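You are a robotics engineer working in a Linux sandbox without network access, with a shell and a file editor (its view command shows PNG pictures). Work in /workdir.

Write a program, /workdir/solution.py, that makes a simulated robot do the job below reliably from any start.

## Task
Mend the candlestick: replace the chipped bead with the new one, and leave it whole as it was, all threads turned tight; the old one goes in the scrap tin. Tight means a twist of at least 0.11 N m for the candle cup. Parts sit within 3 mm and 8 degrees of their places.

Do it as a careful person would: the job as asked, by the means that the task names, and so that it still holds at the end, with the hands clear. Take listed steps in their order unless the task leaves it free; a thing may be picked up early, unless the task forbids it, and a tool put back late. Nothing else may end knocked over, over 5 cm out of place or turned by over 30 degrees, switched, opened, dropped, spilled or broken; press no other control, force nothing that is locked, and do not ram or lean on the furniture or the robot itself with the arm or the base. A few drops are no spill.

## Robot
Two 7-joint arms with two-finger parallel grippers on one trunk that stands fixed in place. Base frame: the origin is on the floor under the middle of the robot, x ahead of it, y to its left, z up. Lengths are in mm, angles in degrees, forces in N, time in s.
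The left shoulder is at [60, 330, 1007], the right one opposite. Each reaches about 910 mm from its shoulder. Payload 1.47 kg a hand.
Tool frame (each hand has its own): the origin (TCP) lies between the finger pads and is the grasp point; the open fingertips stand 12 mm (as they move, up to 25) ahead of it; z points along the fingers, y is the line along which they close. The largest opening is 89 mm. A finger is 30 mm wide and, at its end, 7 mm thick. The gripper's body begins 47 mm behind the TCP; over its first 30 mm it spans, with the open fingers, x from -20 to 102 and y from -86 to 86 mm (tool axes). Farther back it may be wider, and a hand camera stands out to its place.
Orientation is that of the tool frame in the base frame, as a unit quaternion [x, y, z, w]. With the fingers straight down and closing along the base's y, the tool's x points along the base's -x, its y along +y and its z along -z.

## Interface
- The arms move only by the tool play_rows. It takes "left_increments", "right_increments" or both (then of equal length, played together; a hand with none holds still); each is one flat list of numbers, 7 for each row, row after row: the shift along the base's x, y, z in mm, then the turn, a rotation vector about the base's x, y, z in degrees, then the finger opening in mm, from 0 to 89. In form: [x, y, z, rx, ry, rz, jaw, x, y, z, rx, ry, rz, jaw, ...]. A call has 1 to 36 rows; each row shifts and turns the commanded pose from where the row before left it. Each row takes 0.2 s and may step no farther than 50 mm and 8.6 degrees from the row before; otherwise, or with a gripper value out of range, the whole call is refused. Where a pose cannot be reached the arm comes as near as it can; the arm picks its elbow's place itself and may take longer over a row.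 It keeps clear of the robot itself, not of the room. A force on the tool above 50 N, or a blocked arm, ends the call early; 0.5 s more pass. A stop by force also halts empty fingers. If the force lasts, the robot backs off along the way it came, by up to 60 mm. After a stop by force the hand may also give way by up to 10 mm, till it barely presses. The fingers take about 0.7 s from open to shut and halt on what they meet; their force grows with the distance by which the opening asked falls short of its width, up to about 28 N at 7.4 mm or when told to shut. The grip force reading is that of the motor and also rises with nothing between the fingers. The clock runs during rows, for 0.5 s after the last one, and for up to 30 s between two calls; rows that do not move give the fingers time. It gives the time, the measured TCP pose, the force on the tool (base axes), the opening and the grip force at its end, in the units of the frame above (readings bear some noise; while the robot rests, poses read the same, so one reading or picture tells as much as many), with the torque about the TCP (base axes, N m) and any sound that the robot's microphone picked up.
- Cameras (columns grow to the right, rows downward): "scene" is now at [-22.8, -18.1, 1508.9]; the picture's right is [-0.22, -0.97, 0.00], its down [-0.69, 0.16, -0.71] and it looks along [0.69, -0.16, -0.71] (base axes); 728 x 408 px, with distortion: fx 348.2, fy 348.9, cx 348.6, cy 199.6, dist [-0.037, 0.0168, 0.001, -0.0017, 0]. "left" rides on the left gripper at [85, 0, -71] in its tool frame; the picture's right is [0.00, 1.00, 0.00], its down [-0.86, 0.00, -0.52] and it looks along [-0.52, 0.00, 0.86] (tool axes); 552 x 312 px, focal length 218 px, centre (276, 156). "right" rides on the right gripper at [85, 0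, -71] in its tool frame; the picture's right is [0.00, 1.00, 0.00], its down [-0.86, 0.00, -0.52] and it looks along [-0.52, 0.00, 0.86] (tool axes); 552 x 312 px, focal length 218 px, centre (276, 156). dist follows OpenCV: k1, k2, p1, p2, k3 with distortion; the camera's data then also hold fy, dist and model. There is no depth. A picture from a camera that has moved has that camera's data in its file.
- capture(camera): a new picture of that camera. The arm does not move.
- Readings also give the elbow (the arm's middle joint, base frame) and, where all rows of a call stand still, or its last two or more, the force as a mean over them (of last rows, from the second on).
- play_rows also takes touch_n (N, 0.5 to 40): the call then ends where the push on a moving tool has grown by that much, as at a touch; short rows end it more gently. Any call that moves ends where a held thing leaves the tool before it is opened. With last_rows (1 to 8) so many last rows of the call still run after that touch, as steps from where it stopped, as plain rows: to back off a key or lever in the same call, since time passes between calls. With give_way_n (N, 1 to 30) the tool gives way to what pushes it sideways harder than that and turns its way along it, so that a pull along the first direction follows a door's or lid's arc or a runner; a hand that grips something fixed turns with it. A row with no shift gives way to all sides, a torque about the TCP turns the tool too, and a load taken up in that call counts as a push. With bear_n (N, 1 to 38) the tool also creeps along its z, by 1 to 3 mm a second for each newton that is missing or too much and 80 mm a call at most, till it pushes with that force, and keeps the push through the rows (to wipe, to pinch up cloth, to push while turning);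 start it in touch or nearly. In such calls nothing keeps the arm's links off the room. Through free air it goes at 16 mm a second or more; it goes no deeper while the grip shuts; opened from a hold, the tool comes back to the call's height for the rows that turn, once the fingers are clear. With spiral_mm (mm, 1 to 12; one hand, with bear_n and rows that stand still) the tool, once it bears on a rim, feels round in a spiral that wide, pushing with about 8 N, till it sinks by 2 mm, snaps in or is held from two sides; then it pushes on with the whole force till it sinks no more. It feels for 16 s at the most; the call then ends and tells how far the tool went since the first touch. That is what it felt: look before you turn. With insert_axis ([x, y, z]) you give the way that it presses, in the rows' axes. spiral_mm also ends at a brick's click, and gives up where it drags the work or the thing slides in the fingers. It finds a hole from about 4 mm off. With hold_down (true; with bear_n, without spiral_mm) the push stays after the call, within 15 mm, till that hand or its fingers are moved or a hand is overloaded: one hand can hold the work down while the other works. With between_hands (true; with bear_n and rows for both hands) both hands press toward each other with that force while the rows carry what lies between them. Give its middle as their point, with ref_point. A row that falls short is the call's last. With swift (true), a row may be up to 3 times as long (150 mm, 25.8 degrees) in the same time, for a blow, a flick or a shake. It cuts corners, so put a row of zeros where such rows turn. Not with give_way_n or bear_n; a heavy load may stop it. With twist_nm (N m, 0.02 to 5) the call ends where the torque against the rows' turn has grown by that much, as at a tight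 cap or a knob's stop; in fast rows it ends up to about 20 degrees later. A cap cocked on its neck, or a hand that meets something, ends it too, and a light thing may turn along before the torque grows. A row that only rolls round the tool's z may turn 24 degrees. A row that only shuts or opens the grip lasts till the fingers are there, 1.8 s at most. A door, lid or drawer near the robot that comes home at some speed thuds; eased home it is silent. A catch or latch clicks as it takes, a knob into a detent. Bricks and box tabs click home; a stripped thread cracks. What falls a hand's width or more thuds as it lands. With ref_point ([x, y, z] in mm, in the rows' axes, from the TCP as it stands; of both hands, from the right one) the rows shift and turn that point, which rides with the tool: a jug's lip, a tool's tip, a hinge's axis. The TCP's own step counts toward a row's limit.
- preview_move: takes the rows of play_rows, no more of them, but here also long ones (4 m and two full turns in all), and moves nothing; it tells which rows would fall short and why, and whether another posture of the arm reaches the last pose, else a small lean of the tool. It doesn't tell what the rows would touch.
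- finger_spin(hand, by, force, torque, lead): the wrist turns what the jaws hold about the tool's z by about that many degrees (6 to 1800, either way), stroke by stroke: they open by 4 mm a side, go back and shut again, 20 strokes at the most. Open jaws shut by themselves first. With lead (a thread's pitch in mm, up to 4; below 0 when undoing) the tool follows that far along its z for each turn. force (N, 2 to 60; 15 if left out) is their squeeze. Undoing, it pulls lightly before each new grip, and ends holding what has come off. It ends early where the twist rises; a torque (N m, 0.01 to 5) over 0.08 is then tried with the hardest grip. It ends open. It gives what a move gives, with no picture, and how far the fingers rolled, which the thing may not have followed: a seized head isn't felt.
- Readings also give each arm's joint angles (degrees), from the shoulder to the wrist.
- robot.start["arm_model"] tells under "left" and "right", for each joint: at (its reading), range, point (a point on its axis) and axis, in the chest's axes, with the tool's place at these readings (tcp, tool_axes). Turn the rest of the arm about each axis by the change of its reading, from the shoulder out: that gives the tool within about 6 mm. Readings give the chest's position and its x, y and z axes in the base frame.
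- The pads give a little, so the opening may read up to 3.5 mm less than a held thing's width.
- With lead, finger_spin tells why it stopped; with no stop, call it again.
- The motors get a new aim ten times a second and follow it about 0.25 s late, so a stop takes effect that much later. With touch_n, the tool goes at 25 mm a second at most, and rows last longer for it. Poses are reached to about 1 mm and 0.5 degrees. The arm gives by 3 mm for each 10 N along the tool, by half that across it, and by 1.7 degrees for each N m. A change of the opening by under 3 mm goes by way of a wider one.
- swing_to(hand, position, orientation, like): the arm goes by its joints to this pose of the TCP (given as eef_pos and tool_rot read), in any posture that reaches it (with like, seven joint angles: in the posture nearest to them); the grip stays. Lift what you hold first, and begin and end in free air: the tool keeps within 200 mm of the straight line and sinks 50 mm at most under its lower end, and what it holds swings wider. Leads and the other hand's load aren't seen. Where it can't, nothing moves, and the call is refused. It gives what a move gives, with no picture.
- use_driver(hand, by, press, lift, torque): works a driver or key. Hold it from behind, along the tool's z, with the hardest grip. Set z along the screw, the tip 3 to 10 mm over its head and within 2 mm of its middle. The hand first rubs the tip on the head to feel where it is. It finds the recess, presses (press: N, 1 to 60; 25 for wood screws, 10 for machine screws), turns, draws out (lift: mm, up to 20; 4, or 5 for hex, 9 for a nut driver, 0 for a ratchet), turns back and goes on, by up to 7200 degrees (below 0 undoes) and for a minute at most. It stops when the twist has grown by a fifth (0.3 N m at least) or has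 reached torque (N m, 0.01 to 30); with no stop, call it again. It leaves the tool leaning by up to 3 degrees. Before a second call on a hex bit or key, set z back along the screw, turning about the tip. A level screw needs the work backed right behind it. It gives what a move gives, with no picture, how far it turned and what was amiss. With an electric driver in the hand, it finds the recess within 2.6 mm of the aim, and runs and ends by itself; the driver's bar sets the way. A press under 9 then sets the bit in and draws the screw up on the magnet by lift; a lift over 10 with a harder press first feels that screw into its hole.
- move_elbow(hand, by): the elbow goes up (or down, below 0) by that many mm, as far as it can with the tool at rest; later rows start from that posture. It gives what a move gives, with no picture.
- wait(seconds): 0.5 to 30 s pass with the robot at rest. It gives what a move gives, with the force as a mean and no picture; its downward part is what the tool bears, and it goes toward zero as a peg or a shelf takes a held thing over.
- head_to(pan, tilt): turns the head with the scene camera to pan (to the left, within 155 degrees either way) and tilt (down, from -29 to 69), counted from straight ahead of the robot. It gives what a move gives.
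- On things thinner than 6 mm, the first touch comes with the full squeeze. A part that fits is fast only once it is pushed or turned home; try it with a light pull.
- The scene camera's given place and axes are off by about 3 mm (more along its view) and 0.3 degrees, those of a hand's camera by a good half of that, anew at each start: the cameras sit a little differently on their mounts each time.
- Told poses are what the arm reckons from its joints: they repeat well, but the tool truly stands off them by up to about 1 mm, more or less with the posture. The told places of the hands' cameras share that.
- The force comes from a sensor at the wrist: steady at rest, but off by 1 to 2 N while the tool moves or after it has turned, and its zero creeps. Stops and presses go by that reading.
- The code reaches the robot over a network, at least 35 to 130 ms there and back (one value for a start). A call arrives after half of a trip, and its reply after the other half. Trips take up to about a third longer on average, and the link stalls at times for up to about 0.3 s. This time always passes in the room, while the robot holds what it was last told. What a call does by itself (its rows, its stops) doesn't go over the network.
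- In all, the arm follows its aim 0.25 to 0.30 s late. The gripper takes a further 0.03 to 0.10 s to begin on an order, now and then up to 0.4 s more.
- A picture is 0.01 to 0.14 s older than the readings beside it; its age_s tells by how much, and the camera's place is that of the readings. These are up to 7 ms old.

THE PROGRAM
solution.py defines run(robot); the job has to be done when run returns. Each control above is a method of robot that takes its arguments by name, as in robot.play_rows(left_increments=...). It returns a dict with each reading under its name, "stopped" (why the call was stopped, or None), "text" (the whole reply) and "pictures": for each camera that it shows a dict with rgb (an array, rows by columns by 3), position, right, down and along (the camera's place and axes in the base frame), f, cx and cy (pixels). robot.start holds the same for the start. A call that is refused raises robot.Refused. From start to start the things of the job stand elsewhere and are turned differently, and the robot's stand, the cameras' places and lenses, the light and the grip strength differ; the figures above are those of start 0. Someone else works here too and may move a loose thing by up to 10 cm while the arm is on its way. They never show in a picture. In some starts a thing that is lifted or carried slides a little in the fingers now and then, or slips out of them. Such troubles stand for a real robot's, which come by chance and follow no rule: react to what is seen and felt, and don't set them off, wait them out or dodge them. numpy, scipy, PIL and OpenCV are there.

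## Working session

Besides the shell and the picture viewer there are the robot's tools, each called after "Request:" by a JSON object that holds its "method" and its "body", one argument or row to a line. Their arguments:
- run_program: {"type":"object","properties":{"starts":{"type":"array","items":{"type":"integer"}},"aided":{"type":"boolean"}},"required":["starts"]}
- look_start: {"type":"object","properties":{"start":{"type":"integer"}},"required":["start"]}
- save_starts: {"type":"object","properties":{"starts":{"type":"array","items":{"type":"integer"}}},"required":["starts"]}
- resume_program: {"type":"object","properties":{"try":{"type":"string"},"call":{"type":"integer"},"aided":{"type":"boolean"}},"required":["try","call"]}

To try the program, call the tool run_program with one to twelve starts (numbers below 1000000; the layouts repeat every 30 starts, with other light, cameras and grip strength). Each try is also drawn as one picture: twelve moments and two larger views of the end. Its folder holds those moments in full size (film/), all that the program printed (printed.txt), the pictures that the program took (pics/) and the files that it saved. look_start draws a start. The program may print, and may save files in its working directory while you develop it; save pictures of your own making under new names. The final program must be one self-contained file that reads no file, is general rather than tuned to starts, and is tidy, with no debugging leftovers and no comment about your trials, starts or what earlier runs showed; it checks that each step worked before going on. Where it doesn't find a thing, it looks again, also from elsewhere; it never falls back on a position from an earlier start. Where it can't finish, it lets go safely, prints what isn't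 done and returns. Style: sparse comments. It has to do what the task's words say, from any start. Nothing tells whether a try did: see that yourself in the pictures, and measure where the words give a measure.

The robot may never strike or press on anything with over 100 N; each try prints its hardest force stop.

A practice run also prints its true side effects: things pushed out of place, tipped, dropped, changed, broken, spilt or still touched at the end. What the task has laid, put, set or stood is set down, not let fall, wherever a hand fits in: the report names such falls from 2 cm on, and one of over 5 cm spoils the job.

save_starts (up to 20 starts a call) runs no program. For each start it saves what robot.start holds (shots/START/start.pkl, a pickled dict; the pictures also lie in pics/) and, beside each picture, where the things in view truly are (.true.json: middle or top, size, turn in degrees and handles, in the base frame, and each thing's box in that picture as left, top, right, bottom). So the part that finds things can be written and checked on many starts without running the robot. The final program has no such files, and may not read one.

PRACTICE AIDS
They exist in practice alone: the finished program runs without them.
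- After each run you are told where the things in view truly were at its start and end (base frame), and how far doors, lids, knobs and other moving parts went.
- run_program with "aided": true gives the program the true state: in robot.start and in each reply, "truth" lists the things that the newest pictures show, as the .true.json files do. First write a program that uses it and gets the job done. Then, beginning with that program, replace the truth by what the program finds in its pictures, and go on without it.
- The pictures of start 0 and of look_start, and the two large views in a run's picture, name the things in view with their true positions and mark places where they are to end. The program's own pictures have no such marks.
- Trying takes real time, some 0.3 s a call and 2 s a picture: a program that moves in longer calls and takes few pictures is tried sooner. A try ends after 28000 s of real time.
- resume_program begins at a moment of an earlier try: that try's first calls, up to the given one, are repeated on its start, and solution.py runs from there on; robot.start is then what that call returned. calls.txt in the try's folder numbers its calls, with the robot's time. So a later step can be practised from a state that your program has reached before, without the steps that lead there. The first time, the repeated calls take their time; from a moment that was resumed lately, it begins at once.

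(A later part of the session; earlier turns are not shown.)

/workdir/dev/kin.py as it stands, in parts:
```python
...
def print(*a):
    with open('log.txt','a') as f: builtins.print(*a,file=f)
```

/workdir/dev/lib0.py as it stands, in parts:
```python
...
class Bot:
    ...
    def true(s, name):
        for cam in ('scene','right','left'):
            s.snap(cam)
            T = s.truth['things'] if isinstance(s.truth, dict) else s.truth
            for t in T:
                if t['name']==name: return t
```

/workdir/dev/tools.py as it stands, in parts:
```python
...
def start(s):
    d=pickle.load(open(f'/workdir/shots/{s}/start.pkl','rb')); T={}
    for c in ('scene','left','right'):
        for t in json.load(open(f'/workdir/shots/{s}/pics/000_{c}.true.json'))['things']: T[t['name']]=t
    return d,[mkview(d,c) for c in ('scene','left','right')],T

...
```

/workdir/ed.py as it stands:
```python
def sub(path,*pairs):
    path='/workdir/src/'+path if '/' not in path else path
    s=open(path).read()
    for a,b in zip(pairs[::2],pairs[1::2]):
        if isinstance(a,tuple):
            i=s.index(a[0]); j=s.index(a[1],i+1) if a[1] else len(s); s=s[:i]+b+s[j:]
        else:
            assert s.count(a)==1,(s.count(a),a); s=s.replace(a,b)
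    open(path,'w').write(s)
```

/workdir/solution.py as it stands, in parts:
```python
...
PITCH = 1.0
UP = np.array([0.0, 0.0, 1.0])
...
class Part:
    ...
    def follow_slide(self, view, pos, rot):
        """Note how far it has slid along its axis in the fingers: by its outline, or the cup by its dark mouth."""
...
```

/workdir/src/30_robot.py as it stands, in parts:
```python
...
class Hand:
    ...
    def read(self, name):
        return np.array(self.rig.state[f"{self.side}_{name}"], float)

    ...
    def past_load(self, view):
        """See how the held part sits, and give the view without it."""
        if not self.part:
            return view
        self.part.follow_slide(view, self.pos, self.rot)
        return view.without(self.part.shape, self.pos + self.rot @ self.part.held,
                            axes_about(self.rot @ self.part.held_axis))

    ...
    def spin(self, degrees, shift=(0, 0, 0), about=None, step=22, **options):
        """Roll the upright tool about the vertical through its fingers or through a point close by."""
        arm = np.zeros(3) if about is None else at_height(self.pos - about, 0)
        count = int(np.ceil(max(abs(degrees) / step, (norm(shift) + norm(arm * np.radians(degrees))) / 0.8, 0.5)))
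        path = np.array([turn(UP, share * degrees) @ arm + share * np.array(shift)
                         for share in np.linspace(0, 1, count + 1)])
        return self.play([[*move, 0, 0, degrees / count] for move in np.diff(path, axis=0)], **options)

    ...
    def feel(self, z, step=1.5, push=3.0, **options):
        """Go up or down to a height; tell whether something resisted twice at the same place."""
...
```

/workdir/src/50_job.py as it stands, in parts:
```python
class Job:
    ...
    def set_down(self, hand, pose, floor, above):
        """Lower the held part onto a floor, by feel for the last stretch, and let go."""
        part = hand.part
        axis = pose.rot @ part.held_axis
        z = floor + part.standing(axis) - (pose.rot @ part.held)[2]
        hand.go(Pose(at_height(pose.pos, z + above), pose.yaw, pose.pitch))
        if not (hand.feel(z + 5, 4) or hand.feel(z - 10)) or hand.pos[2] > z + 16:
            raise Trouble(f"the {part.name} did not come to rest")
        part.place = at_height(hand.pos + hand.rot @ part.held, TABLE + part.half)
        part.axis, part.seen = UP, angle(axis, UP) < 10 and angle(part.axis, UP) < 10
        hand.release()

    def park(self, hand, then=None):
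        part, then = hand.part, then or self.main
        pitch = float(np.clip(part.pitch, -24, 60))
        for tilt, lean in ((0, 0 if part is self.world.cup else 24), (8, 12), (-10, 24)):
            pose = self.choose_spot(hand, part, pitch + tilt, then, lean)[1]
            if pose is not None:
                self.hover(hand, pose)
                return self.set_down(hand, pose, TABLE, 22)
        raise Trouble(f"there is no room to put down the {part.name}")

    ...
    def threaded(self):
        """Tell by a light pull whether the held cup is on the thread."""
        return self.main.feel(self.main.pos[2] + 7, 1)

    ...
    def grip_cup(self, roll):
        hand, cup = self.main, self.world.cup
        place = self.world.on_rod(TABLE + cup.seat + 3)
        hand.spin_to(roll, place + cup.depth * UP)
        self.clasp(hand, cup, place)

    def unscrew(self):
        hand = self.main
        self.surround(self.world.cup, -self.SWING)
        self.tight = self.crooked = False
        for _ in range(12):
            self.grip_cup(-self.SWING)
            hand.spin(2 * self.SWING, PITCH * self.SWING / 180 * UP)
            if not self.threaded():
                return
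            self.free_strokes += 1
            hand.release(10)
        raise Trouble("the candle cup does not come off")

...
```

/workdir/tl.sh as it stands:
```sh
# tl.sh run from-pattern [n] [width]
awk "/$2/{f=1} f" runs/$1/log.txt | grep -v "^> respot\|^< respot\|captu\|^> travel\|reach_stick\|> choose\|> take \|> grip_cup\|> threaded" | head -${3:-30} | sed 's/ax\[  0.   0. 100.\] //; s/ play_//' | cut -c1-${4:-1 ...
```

```bash
cd /workdir && sh tl.sh 024_start70 "^209 " 110 230 | grep -v "^   fit\|circle_st\|spot_on_rod\|> sigh"
```

```text
209 387.4 l n12 d[ 18. -3.6 -119.4 59.6] j70 -> [751.1 200.1 855.1] [44.7 0.2 0.2] F[-0.9 -0.8 4.2] T-0.01 w69.9
< examine True cpu 2.2
> pick candle cup left
< choose_grasp [left Pose([750.9 201.8 789.4] -20 0)] cpu 0.1
> close_in left candle cup Pose([750.9 201.8 789.4] -20 0)
211 391.1 l n5 d[-17.1 3.2 119.9 0. ] j70 -> [735.3 204.2 975.3] [44.7 0.1 0.1] F[-1.0 -1.2 3.5] T-0.01 w69.5
212 393.8 l n9 d[-0.6 0.6 -0.3 -64.9] j42 -> [734.0 203.5 975.6] [-20. 0.1 -0. ] F[-1.1 -1.1 4.1] T-0.01 w42.8
214 395.8 l n4 d[ 18.8 -1.5 -136.9 -0.1] j42 -> [752.7 202.7 838.2] [-19.9 0.2 -0. ] F[-0.9 -1.4 3.6] T0.0 w42.8
216 398.9 l n9 d[ 0.5 -1. -44.5 0. ] j42 touch=4 -> [754.0 200.8 794.6] [-19.9 0.1 -0. ] F[0.2 0.3 0.1] T0.01 w42.8
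218 400.4 l n1 d[-0.7 1.2 0. 0. ] j42 -> [753.4 202.6 794.3] [-19.9 0.1 -0. ] F[0.1 0.1 0.1] T-0.01 w42.8
< close_in True cpu 1.1
219 401.4 l n1 d[0. 0. 0. 0.] j0 -> [753.4 202.6 794.5] [-20. 0.2 -0. ] F[-0.1 0.4 0.3] T0.01 w26.5 <cup 750 203 773 -110 89> HELD[-3.2 0.8 21.5 88.8]
< pick left cpu 1.3
> park left
< choose_spot [263.70 Pose([736.6 203.6 787.6] 345 60)] cpu 0.8
220 404.6 l n7 d[-23.8 4.4 192.5 -0. ] j0 -> [728.8 206.6 987.5] [-20. -0.2 0. ] F[-0.3 0.5 -0.4] T0.01 w26.5 <cup 726 208 966 -110 89>
221 406.8 l n8 d[7.8 -3. -0.5 5. ] j0 -> [736.3 204.0 986.4] [-14.9 -59.7 0.1] F[0.8 0.9 -4.1] T-0.15 w26.0 <cup 753 199 972 -92 27> SLID cup [-3.2 0.8 21.5 88.8]->[-3.7 0.6 22.3 32.7]
222 408.1 move_ l n1 d[0 0 0 0] j0 by=200 -> [737.0 203.2 985.9] [-15.3 -59.8 0. ] F[1.0 1.2 -4.5] T-0.17 w26.0 !left hand out of reach approached as far as the arm can: row 1 <cup 754 198 972 -93 27>
> set_down left Pose([736.6 203.6 787.6] 345 60) 760.00 22
224 410.1 l n5 d[ -0.4 0.4 -171.4 0.2] j0 -> [737.0 204.1 815.3] [-15.1 -60.2 0.4] F[1.0 0.9 -4.0] T-0.14 w26.0 <cup 754 199 799 -91 25> HELD[-5.3 0.7 23.5 35.2]
225 411.7 l n5 d[ 0. 0. -17.8 0. ] j0 touch=3.0 -> [736.6 205.0 796.8] [-15. -60.2 0.5] F[0.1 -0.2 0.1] T0.03 w26.0 <cup 753 200 780 -91 25>
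226 413.1 l n10 d[ 0. 0. -14.3 0. ] j0 touch=3.0 -> [736.9 204.5 796.8] [-15.1 -60.2 0.4] F[0.3 0.0 0.2] T-0.01 w26.0 !TOUCH 4 <cup 754 199 780 -91 25>
227 414.3 l n10 d[ 0. 0. -14.3 0. ] j0 touch=3.0 -> [736.9 204.5 796.8] [-15.1 -60.2 0.4] F[0.5 0.1 0.6] T-0.03 w26.0 !TOUCH 3
228 415.4 l n1 d[0. 0. 0. 0.] j40 -> [736.8 204.5 796.7] [-15.1 -60.2 0.4] F[0.0 0.1 0.0] T-0.01 w40.3 JUMP(754 199 780 -91 25) <cup 773 191 774 -112 90>
< take False cpu 2.3
> seek candle cup
229 417.3 l n6 d[ 0. 0. 178.3 -0. ] j40 -> [736.3 204.8 974.2] [-14.7 -59.8 -0. ] F[-0.5 -0.2 -0.1] T0.04 w40.3
230 421.5 l n17 d[-101.4 -114.6 0.8 112. ] j55 -> [635.0 90.5 974.1] [97.3 -0.2 -0. ] F[0.1 -0.4 3.6] T0.0 w55.2
231 423.1 move_ l n1 d[0 0 0 0] j0 by=200 -> [634.8 90.3 975.2] [97.3 -0.2 -0.1] F[-0.3 -0.9 3.8] T0.0 w55.2 !left hand out of reach approached as far as the arm can: row 1
233 425.3 l n6 d[ 0.3 0.1 -0.2 -119.9] j55 -> [634.3 90.2 974.7] [-22.7 -0.3 0.1] F[-0.8 -1.1 4.3] T0.0 w55.2
235 427.4 l n6 d[ 0.8 0.2 0.3 -119.9] j55 -> [635.5 90.8 975.0] [-142.7 -0.1 -0.1] F[0.8 -0.5 4.2] T0.01 w55.2
< sightings [[772.7 191.3 779. ] [950.2  48.3 779. ] [954.6 150.8 779. ] [659.7 195.2 779. ] [642.  285.2 779. ]] cpu 0.2
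> examine candle cup [772.7 191.3 779. ]
< choose_grasp [left Pose([769.5 192.1 854.7] 345 12)] cpu 0.2
238 433.9 l n22 d[134. 101.3 -120.3 127.7] j70 -> [768.7 191.0 855.0] [-14.9 -12. 0.1] F[-1.1 -0.5 3.1] T0.03 w70.3
< choose_grasp [left Pose([770.4 188.9 854.7] 45 12)] cpu 0.1
240 435.8 l n4 d[ 0. 0. 120. 0.] j70 -> [768.5 191.2 974.2] [-14.8 -12. 0.1] F[-1.1 -0.9 3.0] T0.04 w70.3
241 439.0 l n12 d[ 1.9 -2.3 -119.5 59.8] j70 -> [769.9 189.2 854.4] [45. -11.9 -0.1] F[-0.7 -0.9 3.2] T0.02 w70.3
< examine True cpu 2.0
> pick candle cup left
< choose_grasp [left Pose([769.3 193.5 788.3] -26 12)] cpu 0.1
> close_in left candle cup Pose([769.3 193.5 788.3] -26 12)
243 442.1 l n4 d[-6.2 1.2 120.6 -0. ] j70 -> [764.3 190.2 975.1] [45.1 -11.8 -0.2] F[-0.8 -1.3 3.0] T0.02 w70.3
244 444.8 l n10 d[ 5. 3.3 -0.1 -71.2] j42 -> [768.6 193.5 975.9] [-26.3 -12.4 -0.1] F[-1.0 -1.0 3.5] T0.04 w42.4
246 446.7 l n4 d[ 2.4 -0.2 -138.9 0.1] j42 -> [770.6 193.9 836.8] [-26.3 -11.9 0.3] F[-0.9 -1.2 3.0] T0.06 w42.4
248 449.7 l n9 d[ 0.4 -0.7 -44.8 0. ] j42 touch=4 -> [771.5 192.4 792.2] [-26.3 -11.9 0.3] F[0.0 0.6 0.4] T-0.02 w42.4
250 451.1 l n1 d[-0.4 1. 0. 0. ] j42 -> [771.2 193.2 791.9] [-26.3 -11.9 0.3] F[0.1 0.5 0.0] T-0.03 w42.4
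< close_in True cpu 1.1
251 452.4 l n1 d[0. 0. 0. 0.] j0 -> [771.2 193.1 792.1] [-26.3 -11.9 0.3] F[-0.1 0.2 0.2] T-0.02 w26.9 <cup 773 192 773 -116 89> HELD[-1.9 0.3 19.1 77.1]
< pick left cpu 1.2
> park left
< choose_spot [263.20 Pose([736.6 203.6 787.6] 345 60)] cpu 0.7
252 455.3 l n7 d[ 0. 0. 194.9 0. ] j0 -> [772.3 193.6 957.5] [-26.1 -12.3 -0.2] F[-0.3 0.2 1.8] T-0.02 w0.0 !stopped in row 7 (left hand): the held thing left the tool; the commanded pose is now the measured one JUMP(773 192 773 -
< travel RAISED Trouble('the candle cup slipped out of the fingers')
< park RAISED Trouble('the candle cup slipped out of the fingers')
< take RAISED Trouble('the candle cup slipped out of the fingers')
```

```bash
cd /workdir && sh tl.sh 024_start70 "^252 " 120 260 | grep -v "^   fit\|circle_st\|spot_on_rod\|> sigh\|j55\|j70" | head -60
```

```text
252 455.3 l n7 d[ 0. 0. 194.9 0. ] j0 -> [772.3 193.6 957.5] [-26.1 -12.3 -0.2] F[-0.3 0.2 1.8] T-0.02 w0.0 !stopped in row 7 (left hand): the held thing left the tool; the commanded pose is now the measured one JUMP(773 192 773 -116 89) <cup 770 182 774 -118 
< travel RAISED Trouble('the candle cup slipped out of the fingers')
< park RAISED Trouble('the candle cup slipped out of the fingers')
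< take RAISED Trouble('the candle cup slipped out of the fingers')
> empty_hands
253 456.4 l n1 d[0. 0. 0. 0.] j14 -> [771.4 194.1 954.2] [-26.1 -12. -0.4] F[0.1 0.3 -0.1] T0.0 w14.1
> seek candle cup
254 457.6 l n2 d[0. 0. 20.8 0. ] j14 -> [770.8 193.9 975.1] [-26.1 -11.8 0. ] F[-0.1 0.0 -0.3] T0.0 w14.1
256 462.9 move_ l n1 d[0 0 0 0] j0 by=200 -> [635.8 90.1 975.1] [97.1 -0.2 -0. ] F[0.5 0.2 1.2] T0.01 w55.2 !left hand out of reach approached as far as the arm can: row 1
< sightings [[769.8 182.6 779. ] [949.6  47.3 779. ] [1065.7  303.2  779. ] [659.7 195.  779. ] [971.3 -57.2 779. ]] cpu 0.2
> examine candle cup [769.8 182.6 779. ]
< choose_grasp [left Pose([766.6 183.4 854.7] 345 12)] cpu 0.2
< choose_grasp [left Pose([767.5 180.2 854.7] 45 12)] cpu 0.2
< examine True cpu 2.0
> pick candle cup left
< choose_grasp [left Pose([766.6 185.4 788.2] -30 12)] cpu 0.1
> close_in left candle cup Pose([766.6 185.4 788.2] -30 12)
269 486.2 l n11 d[ 6.2 5.1 0.2 -75.2] j42 -> [767.8 185.9 974.6] [-30.3 -12.1 0.1] F[-0.2 -0.1 0.3] T-0.01 w42.0
271 488.8 l n4 d[ 0.1 -0.6 -139.5 0.4] j42 -> [768.0 185.2 836.6] [-29.7 -11.9 -0.2] F[-0.1 0.2 0.4] T-0.01 w42.0
273 492.8 l n10 d[-0.4 0.1 -46.5 0. ] j42 touch=4 -> [768.1 185.5 788.8] [-29.7 -11.9 -0.2] F[0.0 0.1 -0.2] T-0.01 w42.0
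< close_in True cpu 1.1
275 494.7 l n1 d[0. 0. 0. 0.] j0 -> [768.0 185.4 788.7] [-29.7 -11.9 -0.2] F[0.2 -0.3 -0.3] T-0.01 w26.0 <cup 771 183 773 -119 90> HELD[0.5 0.6 16.1 78.1]
< pick left cpu 1.2
> park left
< choose_spot [263.15 Pose([736.6 203.6 787.6] 345 60)] cpu 0.8
276 497.6 l n7 d[ 0. 0. 198.3 -0. ] j0 -> [767.0 185.7 986.6] [-29.6 -11.8 -0.2] F[0.7 -0.4 -1.5] T-0.01 w26.0 <cup 770 184 971 -120 90>
277 499.8 l n7 d[-30.4 17.9 0.4 14.6] j0 -> [737.4 204.4 987.8] [-15.3 -60.1 0.5] F[1.0 0.5 -4.2] T-0.1 w26.0 <cup 751 200 980 -68 41> SLID cup [0.5 0.6 16.1 78.1]->[0.3 0.8 16.3 19.1]
278 501.0 move_ l n1 d[0 0 0 0] j0 by=200 -> [737.4 203.8 987.7] [-15.4 -60. 0.4] F[1.1 0.7 -3.8] T-0.13 w26.0 !left hand out of reach approached as far as the arm can: row 1 <cup 751 200 980 -68 42>
> set_down left Pose([736.6 203.6 787.6] 345 60) 760.00 22
280 502.9 l n5 d[ -0.8 -0.2 -178.8 0. ] j0 -> [736.3 203.2 808.9] [-15.5 -60.1 0.6] F[0.5 0.5 -3.9] T-0.09 w26.0 <cup 750 199 801 -68 41> HELD[0.3 0.6 16.4 19.1]
281 504.5 l n5 d[ 0. 0. -17. 0.] j0 touch=3.0 -> [736.5 203.4 791.9] [-15.5 -60. 0.6] F[0.2 0.0 -0.3] T-0.01 w26.0 <cup 750 199 784 -68 42>
282 506.5 l n11 d[ 0. 0. -15. 0.] j0 touch=3.0 -> [736.5 203.4 787.5] [-15.5 -60. 0.6] F[0.7 0.3 0.4] T-0.05 w26.0 !TOUCH 7 <cup 750 199 780 -68 42>
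283 507.8 l n8 d[ 0. 0. -10.6 0. ] j0 touch=3.0 -> [736.5 203.4 787.5] [-15.5 -60. 0.6] F[0.5 -0.1 0.8] T0.01 w26.0 !TOUCH 3
284 508.9 l n1 d[0. 0. 0. 0.] j40 -> [736.4 203.3 787.3] [-15.5 -60. 0.6] F[-0.2 0.0 0.1] T0.02 w40.3 <cup 764 195 774 -106 90>
< take False cpu 2.2
> seek candle cup
285 510.8 l n6 d[ 0. 0. 187.7 0. ] j40 -> [736.3 204.2 975.1] [-14.4 -60. -0.6] F[-0.4 0.2 0.1] T0.0 w40.3
287 517.0 move_ l n1 d[0 0 0 0] j0 by=200 -> [636.4 90.1 975.2] [97.3 0.2 0. ] F[-0.2 -0.8 4.6] T0.0 w55.2 !left hand out of reach approached as far as the arm can: row 1
< sightings [[764.4 195.7 779. ] [951.   47.5 779. ] [954.6 151.  779. ] [661.  194.3 779. ] [612.1 199.5 779. ]] cpu 0.2
> examine candle cup [764.4 195.7 779. ]
< choose_grasp [left Pose([761.2 196.6 854.7] 345 12)] cpu 0.2
< choose_grasp [left Pose([762.  193.4 854.7] 45 12)] cpu 0.1
< examine True cpu 1.8
> pick candle cup left
< choose_grasp [left Pose([763.3 196.6 788.5] -20 0)] cpu 0.1
> close_in left candle cup Pose([763.3 196.6 788.5] -20 0)
300 539.0 l n9 d[-27.9 9.2 1.3 -64.6] j42 -> [734.6 201.5 975.4] [-19.8 0. 0.2] F[-1.2 -1.0 4.3] T0.02 w42.4
302 540.9 l n4 d[ 30.6 -5.3 -137. -0.2] j42 -> [765.6 196.3 839.8] [-19.7 -0.1 0.2] F[-1.5 -1.0 5.1] T-0.01 w42.4
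```

```bash
cd /workdir && n=$(grep -n "did not come to rest" runs/024_start70/log.txt | head -1 | cut -d: -f1); sed -n "$((n-45)),$((n+22))p" runs/024_start70/log.txt | grep -v "captu\|travel\|reach_st\|respot" | cut -c1-250
```

```text
   fit 2 Fit([766.9 198.1 772.2] ax[ 91.4 -34.9 -20.9] s0.77) 
< examine True cpu 1.8
> take candle cup
> pick candle cup left
> choose_grasp candle cup left
< choose_grasp [left Pose([765.8 198.4 788.2] -11 0)] cpu 0.1
> close_in left candle cup Pose([765.8 198.4 788.2] -11 0)
392 691.1 play_ l n4 d[-1.5 0.3 119.7 0. ] j70 -> [765.3 195.6 973.3] [44.8 -12.1 0.4] F[-0.9 -1.2 3.1] T0.0 w70.3
393 693.4 play_ l n8 d[-30.7 8.6 1.7 -55.6] j42 -> [734.5 203.8 975.8] [-10.6 0. 0. ] F[-1.1 -1.6 4.3] T0.0 w42.4
   fit 1 Fit([765.7 198.5 770.6] ax[ 93.1 -17.6  31.9] s0.92) 
   fit 1 Fit([765.8 198.5 772.2] ax[ 93.1 -17.6  31.9] s0.89) 
   fit 1 Fit([766.1 198.4 774.3] ax[ 93.1 -17.6  31.9] s0.86) 
395 695.7 play_ l n5 d[ 31.6 -5.4 -140.5 -0.2] j42 -> [765.8 197.6 835.1] [-11. 0.1 -0. ] F[-1.2 -1.8 4.3] T0.0 w42.4
   fit 1 Fit([766.3 198.4 773.6] ax[ 93.1 -17.6  31.9] s0.65) 
   fit 2 Fit([765.7 198.4 772.2] ax[ 93.1 -17.6  31.9] s0.76) 
   fit 2 Fit([766.6 198.3 774.3] ax[ 93.1 -17.6  31.9] s0.75) 
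397 698.6 play_ l n9 d[ 0.8 0.7 -44.8 0. ] j42 touch=4 -> [766.8 198.6 789.7] [-10.9 0.1 -0. ] F[-0.3 -0.1 0.1] T0.01 w42.4
   fit 1 Fit([769.3 197.5 774.2] ax[ 93.1 -17.6  31.9] s0.54) 
   fit 3 Fit([766.1 198.1 772.2] ax[ 93.1 -17.6  31.9] s0.63) 
   fit 3 Fit([767.1 198.2 774.3] ax[ 93.1 -17.6  31.9] s0.61) 
< close_in True cpu 1.0
399 700.1 play_ l n1 d[0. 0. 0. 0.] j0 -> [766.9 198.5 790.0] [-10.9 0. 0. ] F[0.0 -0.2 0.4] T0.01 w26.5 <cup 767 198 773 -101 89> HELD[0.2 0.5 17. 89. ]
< pick left cpu 1.1
> park left
> choose_spot left candle cup 60.00 left 0
< choose_spot [257.71 Pose([736.6 203.6 787.6] 345 60)] cpu 0.8
400 703.9 play_ l n7 d[-36.5 6.8 197. 0. ] j0 -> [730.0 206.0 987.1] [-10.9 0.1 -0. ] F[-0.1 0.0 -0.8] T0.0 w26.5 <cup 730 205 970 -100 89>
401 707.3 play_ l n9 d[6.6 -2.4 -0.1 -4.1] j0 -> [736.5 202.4 987.5] [-14.8 -59.9 -0.4] F[1.1 1.5 -4.4] T-0.22 w26.0 <cup 751 198 979 -67 29> SLID cup [0.2 0.5 17. 89. ]->[0.2 0.4 17.4 30.9]
402 708.2 move_ l n1 d[0 0 0 0] j0 by=200 -> [736.6 202.4 987.4] [-14.8 -59.9 -0.4] F[1.0 1.3 -4.7] T-0.19 w26.0 !left hand out of reach approached as far as the arm can: row 1
> set_down left Pose([736.6 203.6 787.6] 345 60) 760.00 22
404 710.1 play_ l n5 d[ 0. 1.2 -148.1 0.1] j0 -> [736.9 204.0 839.7] [-15.2 -60.3 0. ] F[1.1 1.5 -4.3] T-0.21 w26.0 <cup 751 200 832 -66 29> HELD[0.6 0.2 16.5 31.3]
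405 711.8 play_ l n5 d[ 0. 0. -17.4 0. ] j0 touch=3.0 -> [737.0 204.1 821.7] [-15.1 -60.2 0. ] F[0.0 -0.2 -0.6] T0.02 w26.0 <cup 751 200 814 -66 29>
406 714.5 play_ l n10 d[ 0. 0. -14.4 0. ] j0 touch=3.0 -> [736.8 203.8 807.6] [-15.1 -60.2 0. ] F[0.0 0.1 -0.6] T-0.01 w26.0 <cup 751 200 800 -66 29>
< set_down RAISED Trouble('the candle cup did not come to rest')
< park RAISED Trouble('the candle cup did not come to rest')
< take RAISED Trouble('the candle cup did not come to rest')
> empty_hands
> put_away left
> park left
> choose_spot left candle cup 60.00 left 0
< choose_spot [257.71 Pose([736.6 203.6 787.6] 345 60)] cpu 0.5
407 716.9 play_ l n6 d[ 0. 0. 179.4 -0. ] j0 -> [736.5 204.0 987.0] [-15.1 -60.1 -0. ] F[0.3 0.2 -0.8] T-0.04 w26.0 <cup 751 200 979 -67 29>
408 717.8 play_ l n1 d[0.1 -0.4 0. 0.1] j0 -> [736.5 204.0 986.9] [-14.6 -60.2 -0.1] F[0.1 0.5 -0.7] T-0.06 w26.0 <cup 751 200 979 -66 29>
409 718.7 move_ l n1 d[0 0 0 0] j0 by=200 -> [736.4 203.7 987.0] [-14.6 -60.2 -0.1] F[0.3 0.2 -0.6] T-0.04 w26.0 !left hand out of reach approached as far as the arm can: row 1
> set_down left Pose([736.6 203.6 787.6] 345 60) 760.00 22
411 720.6 play_ l n5 d[ 0.2 -0.1 -147.7 -0.4] j0 -> [736.6 203.4 839.5] [-15.1 -60. -0. ] F[0.2 -0.1 -0.7] T0.01 w26.0 <cup 750 199 830 -64 27> HELD[-1.2 0.7 16.9 33. ]
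412 722.3 play_ l n5 d[ 0. 0. -17.2 0. ] j0 touch=3.0 -> [737.2 204.4 822.7] [-15.1 -59.9 -0.1] F[-0.2 0.0 -0.5] T0.0 w26.0 <cup 750 200 813 -64 27>
413 725.1 play_ l n11 d[ 0. 0. -15.4 0. ] j0 touch=3.0 -> [736.9 203.7 807.3] [-15.1 -59.9 -0.1] F[0.1 0.0 -0.5] T0.01 w26.0 <cup 750 200 798 -64 27>
< set_down RAISED Trouble('the candle cup did not come to rest')
< park RAISED Trouble('the candle cup did not come to rest')
< put_away RAISED Trouble('the candle cup did not come to rest')
< empty_hands RAISED Trouble('the candle cup did not come to rest')
> empty_hands
> put_away left
```

```bash
cd /workdir && cat runs/024_start73/printed.txt; grep -n "leant\|hardest press\|stops so far\|JUMP\|RAISED\|move_" runs/024_start73/log.txt | cut -c1-330 | head -30; ls runs/024_start73 | head -5; ls runs/024_start73/film
```

```text
(injected: drip dish row 0 of 13, t=143.8)
Setback: the drip dish slipped out of the fingers.
Setback: the drip dish slipped out of the fingers.
(injected: candle cup row 5 of 20, t=354.5)
Setback: the candle cup slipped out of the fingers.
32:11 24.0 move_ l n1 d[0 0 0 0] j0 by=200 -> [542.9 15.9 975.1] [177.4 -0.2 0.1] F[0.1 -0.2 -0.1] T0.0 w50.0 !left hand out of reach approached as far as the arm can: row 1
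142:76 148.2 play_ l n19 d[100.7 -35. -0.2 92.9] j0 -> [645.0 -20.3 986.8] [60.2 0.4 -0. ] F[0.0 -0.2 0.1] T0.0 w0.0 !heard: thud JUMP(544 14 972 -91 1) <dish 623 -65 767 163 180> <old 544 15 885 -92 0> <tin 558 -140 774 -91 0>
144:< travel RAISED Trouble('the drip dish slipped out of the fingers')
145:< park RAISED Trouble('the drip dish slipped out of the fingers')
146:< take_off RAISED Trouble('the drip dish slipped out of the fingers')
332:138 257.3 play_ r n27 d[50.3 30.1 0.1 179.9] j0 -> [650.3 -52.4 988.3] [-4.8 -22.6 -0.3] F[0.3 -0.1 -0.3] T-0.04 w0.0 !stopped in row 17 (right hand): the held thing left the tool; the commanded pose is now the measured one JUMP(622 -65 968 163 180) <dish 665 -115 767 99 0>
333:< travel RAISED Trouble('the drip dish slipped out of the fingers')
334:< park RAISED Trouble('the drip dish slipped out of the fingers')
335:< take RAISED Trouble('the drip dish slipped out of the fingers')
497:197 360.3 play_ l n26 d[-128.6 -34.6 -0.3 146.9] j0 -> [545.4 15.8 986.6] [117.1 0.2 -0.1] F[0.2 0.1 0.5] T0.02 w0.0 !heard: thud JUMP(673 48 972 -3 1) <cup 636 37 779 32 0>
499:< travel RAISED Trouble('the candle cup slipped out of the fingers')
500:< reach_stick RAISED Trouble('the candle cup slipped out of the fingers')
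501:< find_rod RAISED Trouble('the candle cup slipped out of the fingers')
502:< start_cup RAISED Trouble('the candle cup slipped out of the fingers')
calls.txt
film
film.png
log.txt
p003.pkl
00_0s.png
01_28s.png
02_63s.png
03_86s.png
04_109s.png
05_138s.png
06_200s.png
07_251s.png
08_305s.png
09_369s.png
10_515s.png
11_553s.png
```

```bash
cd /workdir && cat > _t.py <<'E'
import pickle,glob,sys
last=None
for f in [f'runs/{sys.argv[1]}/start.pkl']+sorted(glob.glob(f'runs/{sys.argv[1]}/p[0-9]*.pkl')):
    d=pickle.load(open(f,'rb'))
    for t in d.get('truth') or []:
        if sys.argv[2] in t['name']:
            v=(t['name'],t['centre'],t.get('yaw'),t.get('tilt'))
            if v!=last: print(f[-9:],d['time'],v); last=v
E
python3 _t.py 024_start73 leaflet; for s in 74 77 78 80; do echo $s; grep -n "<tin" runs/024_start$s/log.txt | cut -c1-300 | head -6; done
```

```text
/p003.pkl 4.8 ('candlestick leaflet', [556.0, 578.0, 893.0], -91.0, 0)
74
169:90 176.3 play_ l n11 d[ 20.6 -164.8 0.8 33.5] j0 -> [541.8 -77.9 987.2] [5.8 -0.2 0.2] F[0.1 0.1 0.1] T-0.01 w0.0 !heard: thud JUMP(523 87 974 -57 0) <old 611 -45 775 165 180> JUMP(541 -80 774 -84 0) <tin 544 -106 774 -98 0>
249:113 211.2 play_ l n7 d[ 0. 0. 200.2 -0. ] j0 -> [610.2 -45.4 986.5] [0.2 0.2 -0.1] F[0.0 -0.1 0.3] T0.0 w40.0 <old 611 -46 975 165 179> <tin 543 -106 774 -97 0>
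272:121 223.0 play_ l n10 d[ 0. 0. -13.8 0. ] j0 touch=3.0 -> [542.2 -102.9 790.9] [-6.1 -0.1 0. ] F[-0.1 -0.1 0.0] T-0.01 w40.0 !TOUCH 6 <old 543 -103 779 159 180> <tin 544 -106 774 -97 0>
77
171:91 174.4 play_ l n12 d[ 17.6 -195.1 -0.1 35. ] j0 -> [551.9 -95.1 987.0] [9.2 -0.3 -0. ] F[-0.2 -0.1 -0.1] T0.0 w0.0 !heard: thud JUMP(535 101 974 -154 1) <old 600 -34 775 -124 180> JUMP(553 -98 774 -66 0) <tin 558 -116 774 -76 0>
78
261:105 216.8 play_ r n11 d[-144. -79.6 -0.7 -35.5] j0 -> [534.8 -139.4 986.5] [-11.8 0.2 0.1] F[0.1 0.3 0.1] T0.0 w0.0 !heard: thud JUMP(679 -60 976 -97 0) <old 595 -219 775 46 0> JUMP(535 -140 774 -102 0) <tin 521 -143 774 -95 0>
80
260:105 207.0 play_ r n12 d[ -2.4 -190.3 -0.5 -17.3] j0 -> [586.9 -225.0 986.2] [11.6 -0.2 -0.3] F[0.0 0.0 -0.2] T-0.01 w0.0 !heard: thud thud JUMP(590 -34 976 -109 1) <old 553 -371 19 -90 120> JUMP(588 -227 774 -77 0) <tin 590 -239 774 -69 0>
```

View /workdir/runs/024_start73/film.png

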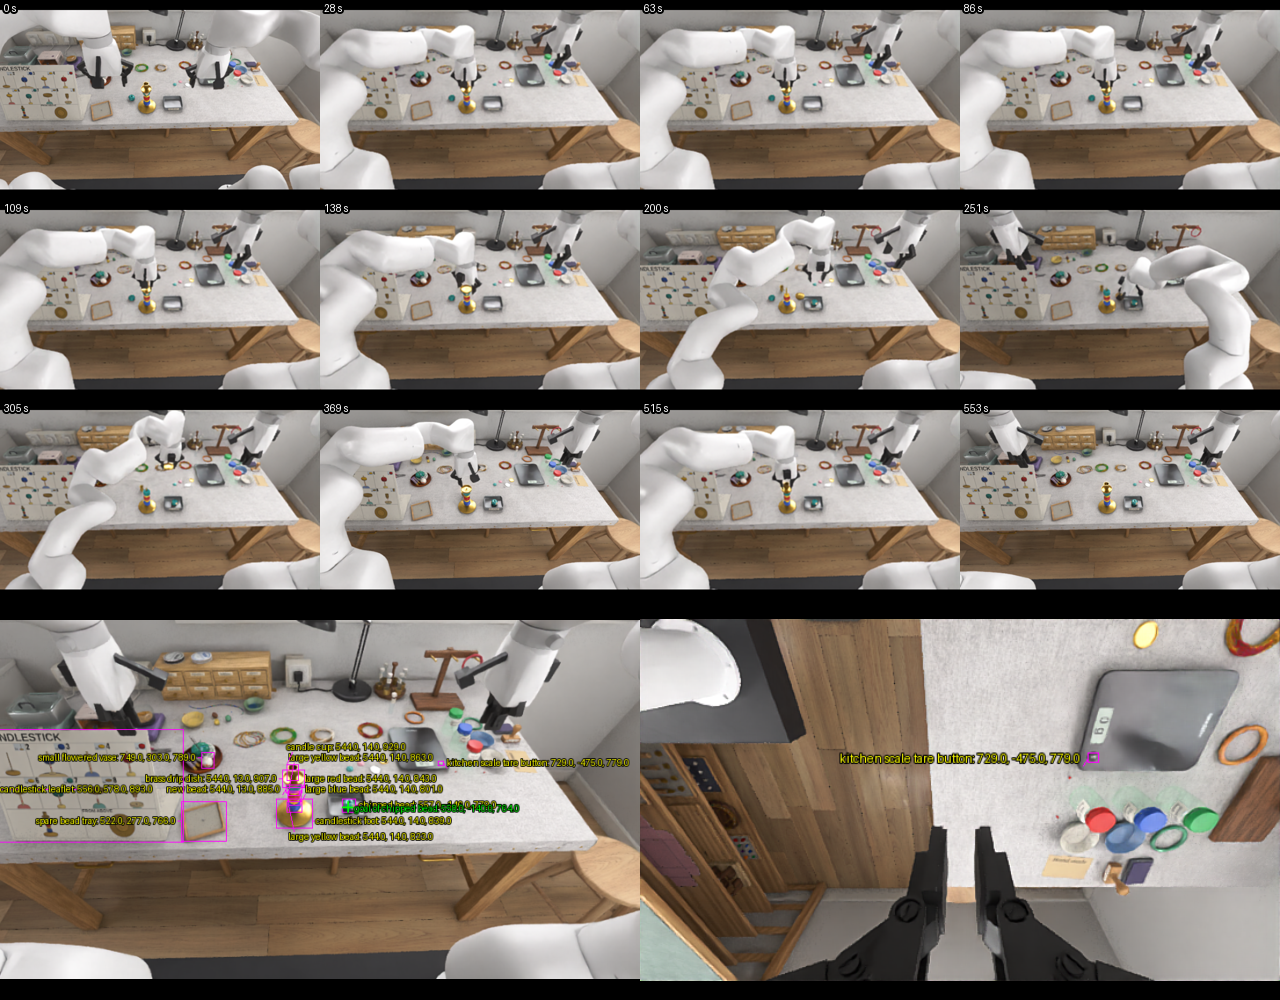

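```bash
cd /workdir && ls -d runs/*start13 runs/*start43 runs/*start73 shots/13 2>/dev/null; for r in $(ls runs | grep "start13$\|start73$"); do python3 _t.py $r leaflet; done; grep -l leaflet shots/13/pics/*.true.json; python3 - <<'E'
import json,glob
for f in glob.glob('shots/13/pics/*.true.json'):
    d=json.load(open(f))
    L=d if isinstance(d,list) else d.get('things',d)
    for t in L:
        if isinstance(t,dict) and 'leaf' in t.get('name',''): print(f,t)
E
head -12 runs/024_start73/log.txt | cut -c1-250
```

```text
runs/018_start13
runs/019_start13
runs/023_start73
runs/024_start73
shots/13
/p003.pkl 7.2 ('candlestick leaflet', [555.0, 578.0, 893.0], -91.0, 0)
/p003.pkl 4.9 ('candlestick leaflet', [556.0, 578.0, 893.0], -91.0, 0)
/p385.pkl 708.4 ('candlestick leaflet', [569.0, 601.0, 893.0], -89.0, 0)
/p003.pkl 4.8 ('candlestick leaflet', [556.0, 578.0, 893.0], -91.0, 0)
> survey
1 2.4 swing l n1 d[0 0 0 0] j0 -> [490.1 329.4 1137.1] [-90. 0.2 0.1] F[-0.2 0.0 -0.7] T-0.03 w88.7
2 4.8 swing r n1 d[0 0 0 0] j0 -> [490.3 -330.9 1136.6] [89.8 -0.2 0.1] F[0.9 0.1 0.7] T-0.01 w88.7
> find_stick []
3 4.8 captu scene
< find_stick view cpu 0.3
> find_tin [view view view view] [542.5  20.  760. ] 450
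   tin (array([ 560., -135.,  760.]), 90.0, 3.6057474613189697)
< find_tin True cpu 5.0
> measure
> circle_stick
> reach_stick 120 55
```

```bash
cd /workdir && cat > _e.py <<'E'
from ed import sub
sub('50_job.py',
"hand.feel(z + 5, 4) or hand.feel(z - 10))", "hand.feel(z + 5, 4) or hand.feel(z - 40))",
"""        for tilt, lean in ((0, 0 if part is self.world.cup else 24), (8, 12), (-10, 24)):
""",
"""        wanted = -24 if part.pitch > 70 else 0 if part is self.world.cup else 24
        for tilt, lean in ((0, wanted), (8, 12), (-10, 24)):
""",
"""        for _ in range(12):
            self.grip_cup(-self.SWING)
            hand.spin(2 * self.SWING, PITCH * self.SWING / 180 * UP)
            if not self.threaded():
                return
            self.free_strokes += 1
""",
"""        may_be_loose = self.free_strokes > 0
        for stroke in [0] * may_be_loose + [2 * self.SWING] * 12:
            self.grip_cup(-self.SWING)
            hand.spin(stroke, PITCH * stroke / 360 * UP)
            if not self.threaded():
                return
            self.free_strokes += stroke > 0
""")
sub('30_robot.py',
"""        self.part.follow_slide(view, self.pos, self.rot)
""",
"""        if abs(self.part.pitch) < 50:
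            self.part.follow_slide(view, self.pos, self.rot)
""")
E
python3 _e.py && sh build.sh && python3 -c "import ast;ast.parse(open('solution.py').read())" && cat build.sh && grep -c INJECT solution.py
```

```text
cd /workdir; cat src/*.py $@ dev/trace.py > solution.py; python -m py_compile solution.py
0
```

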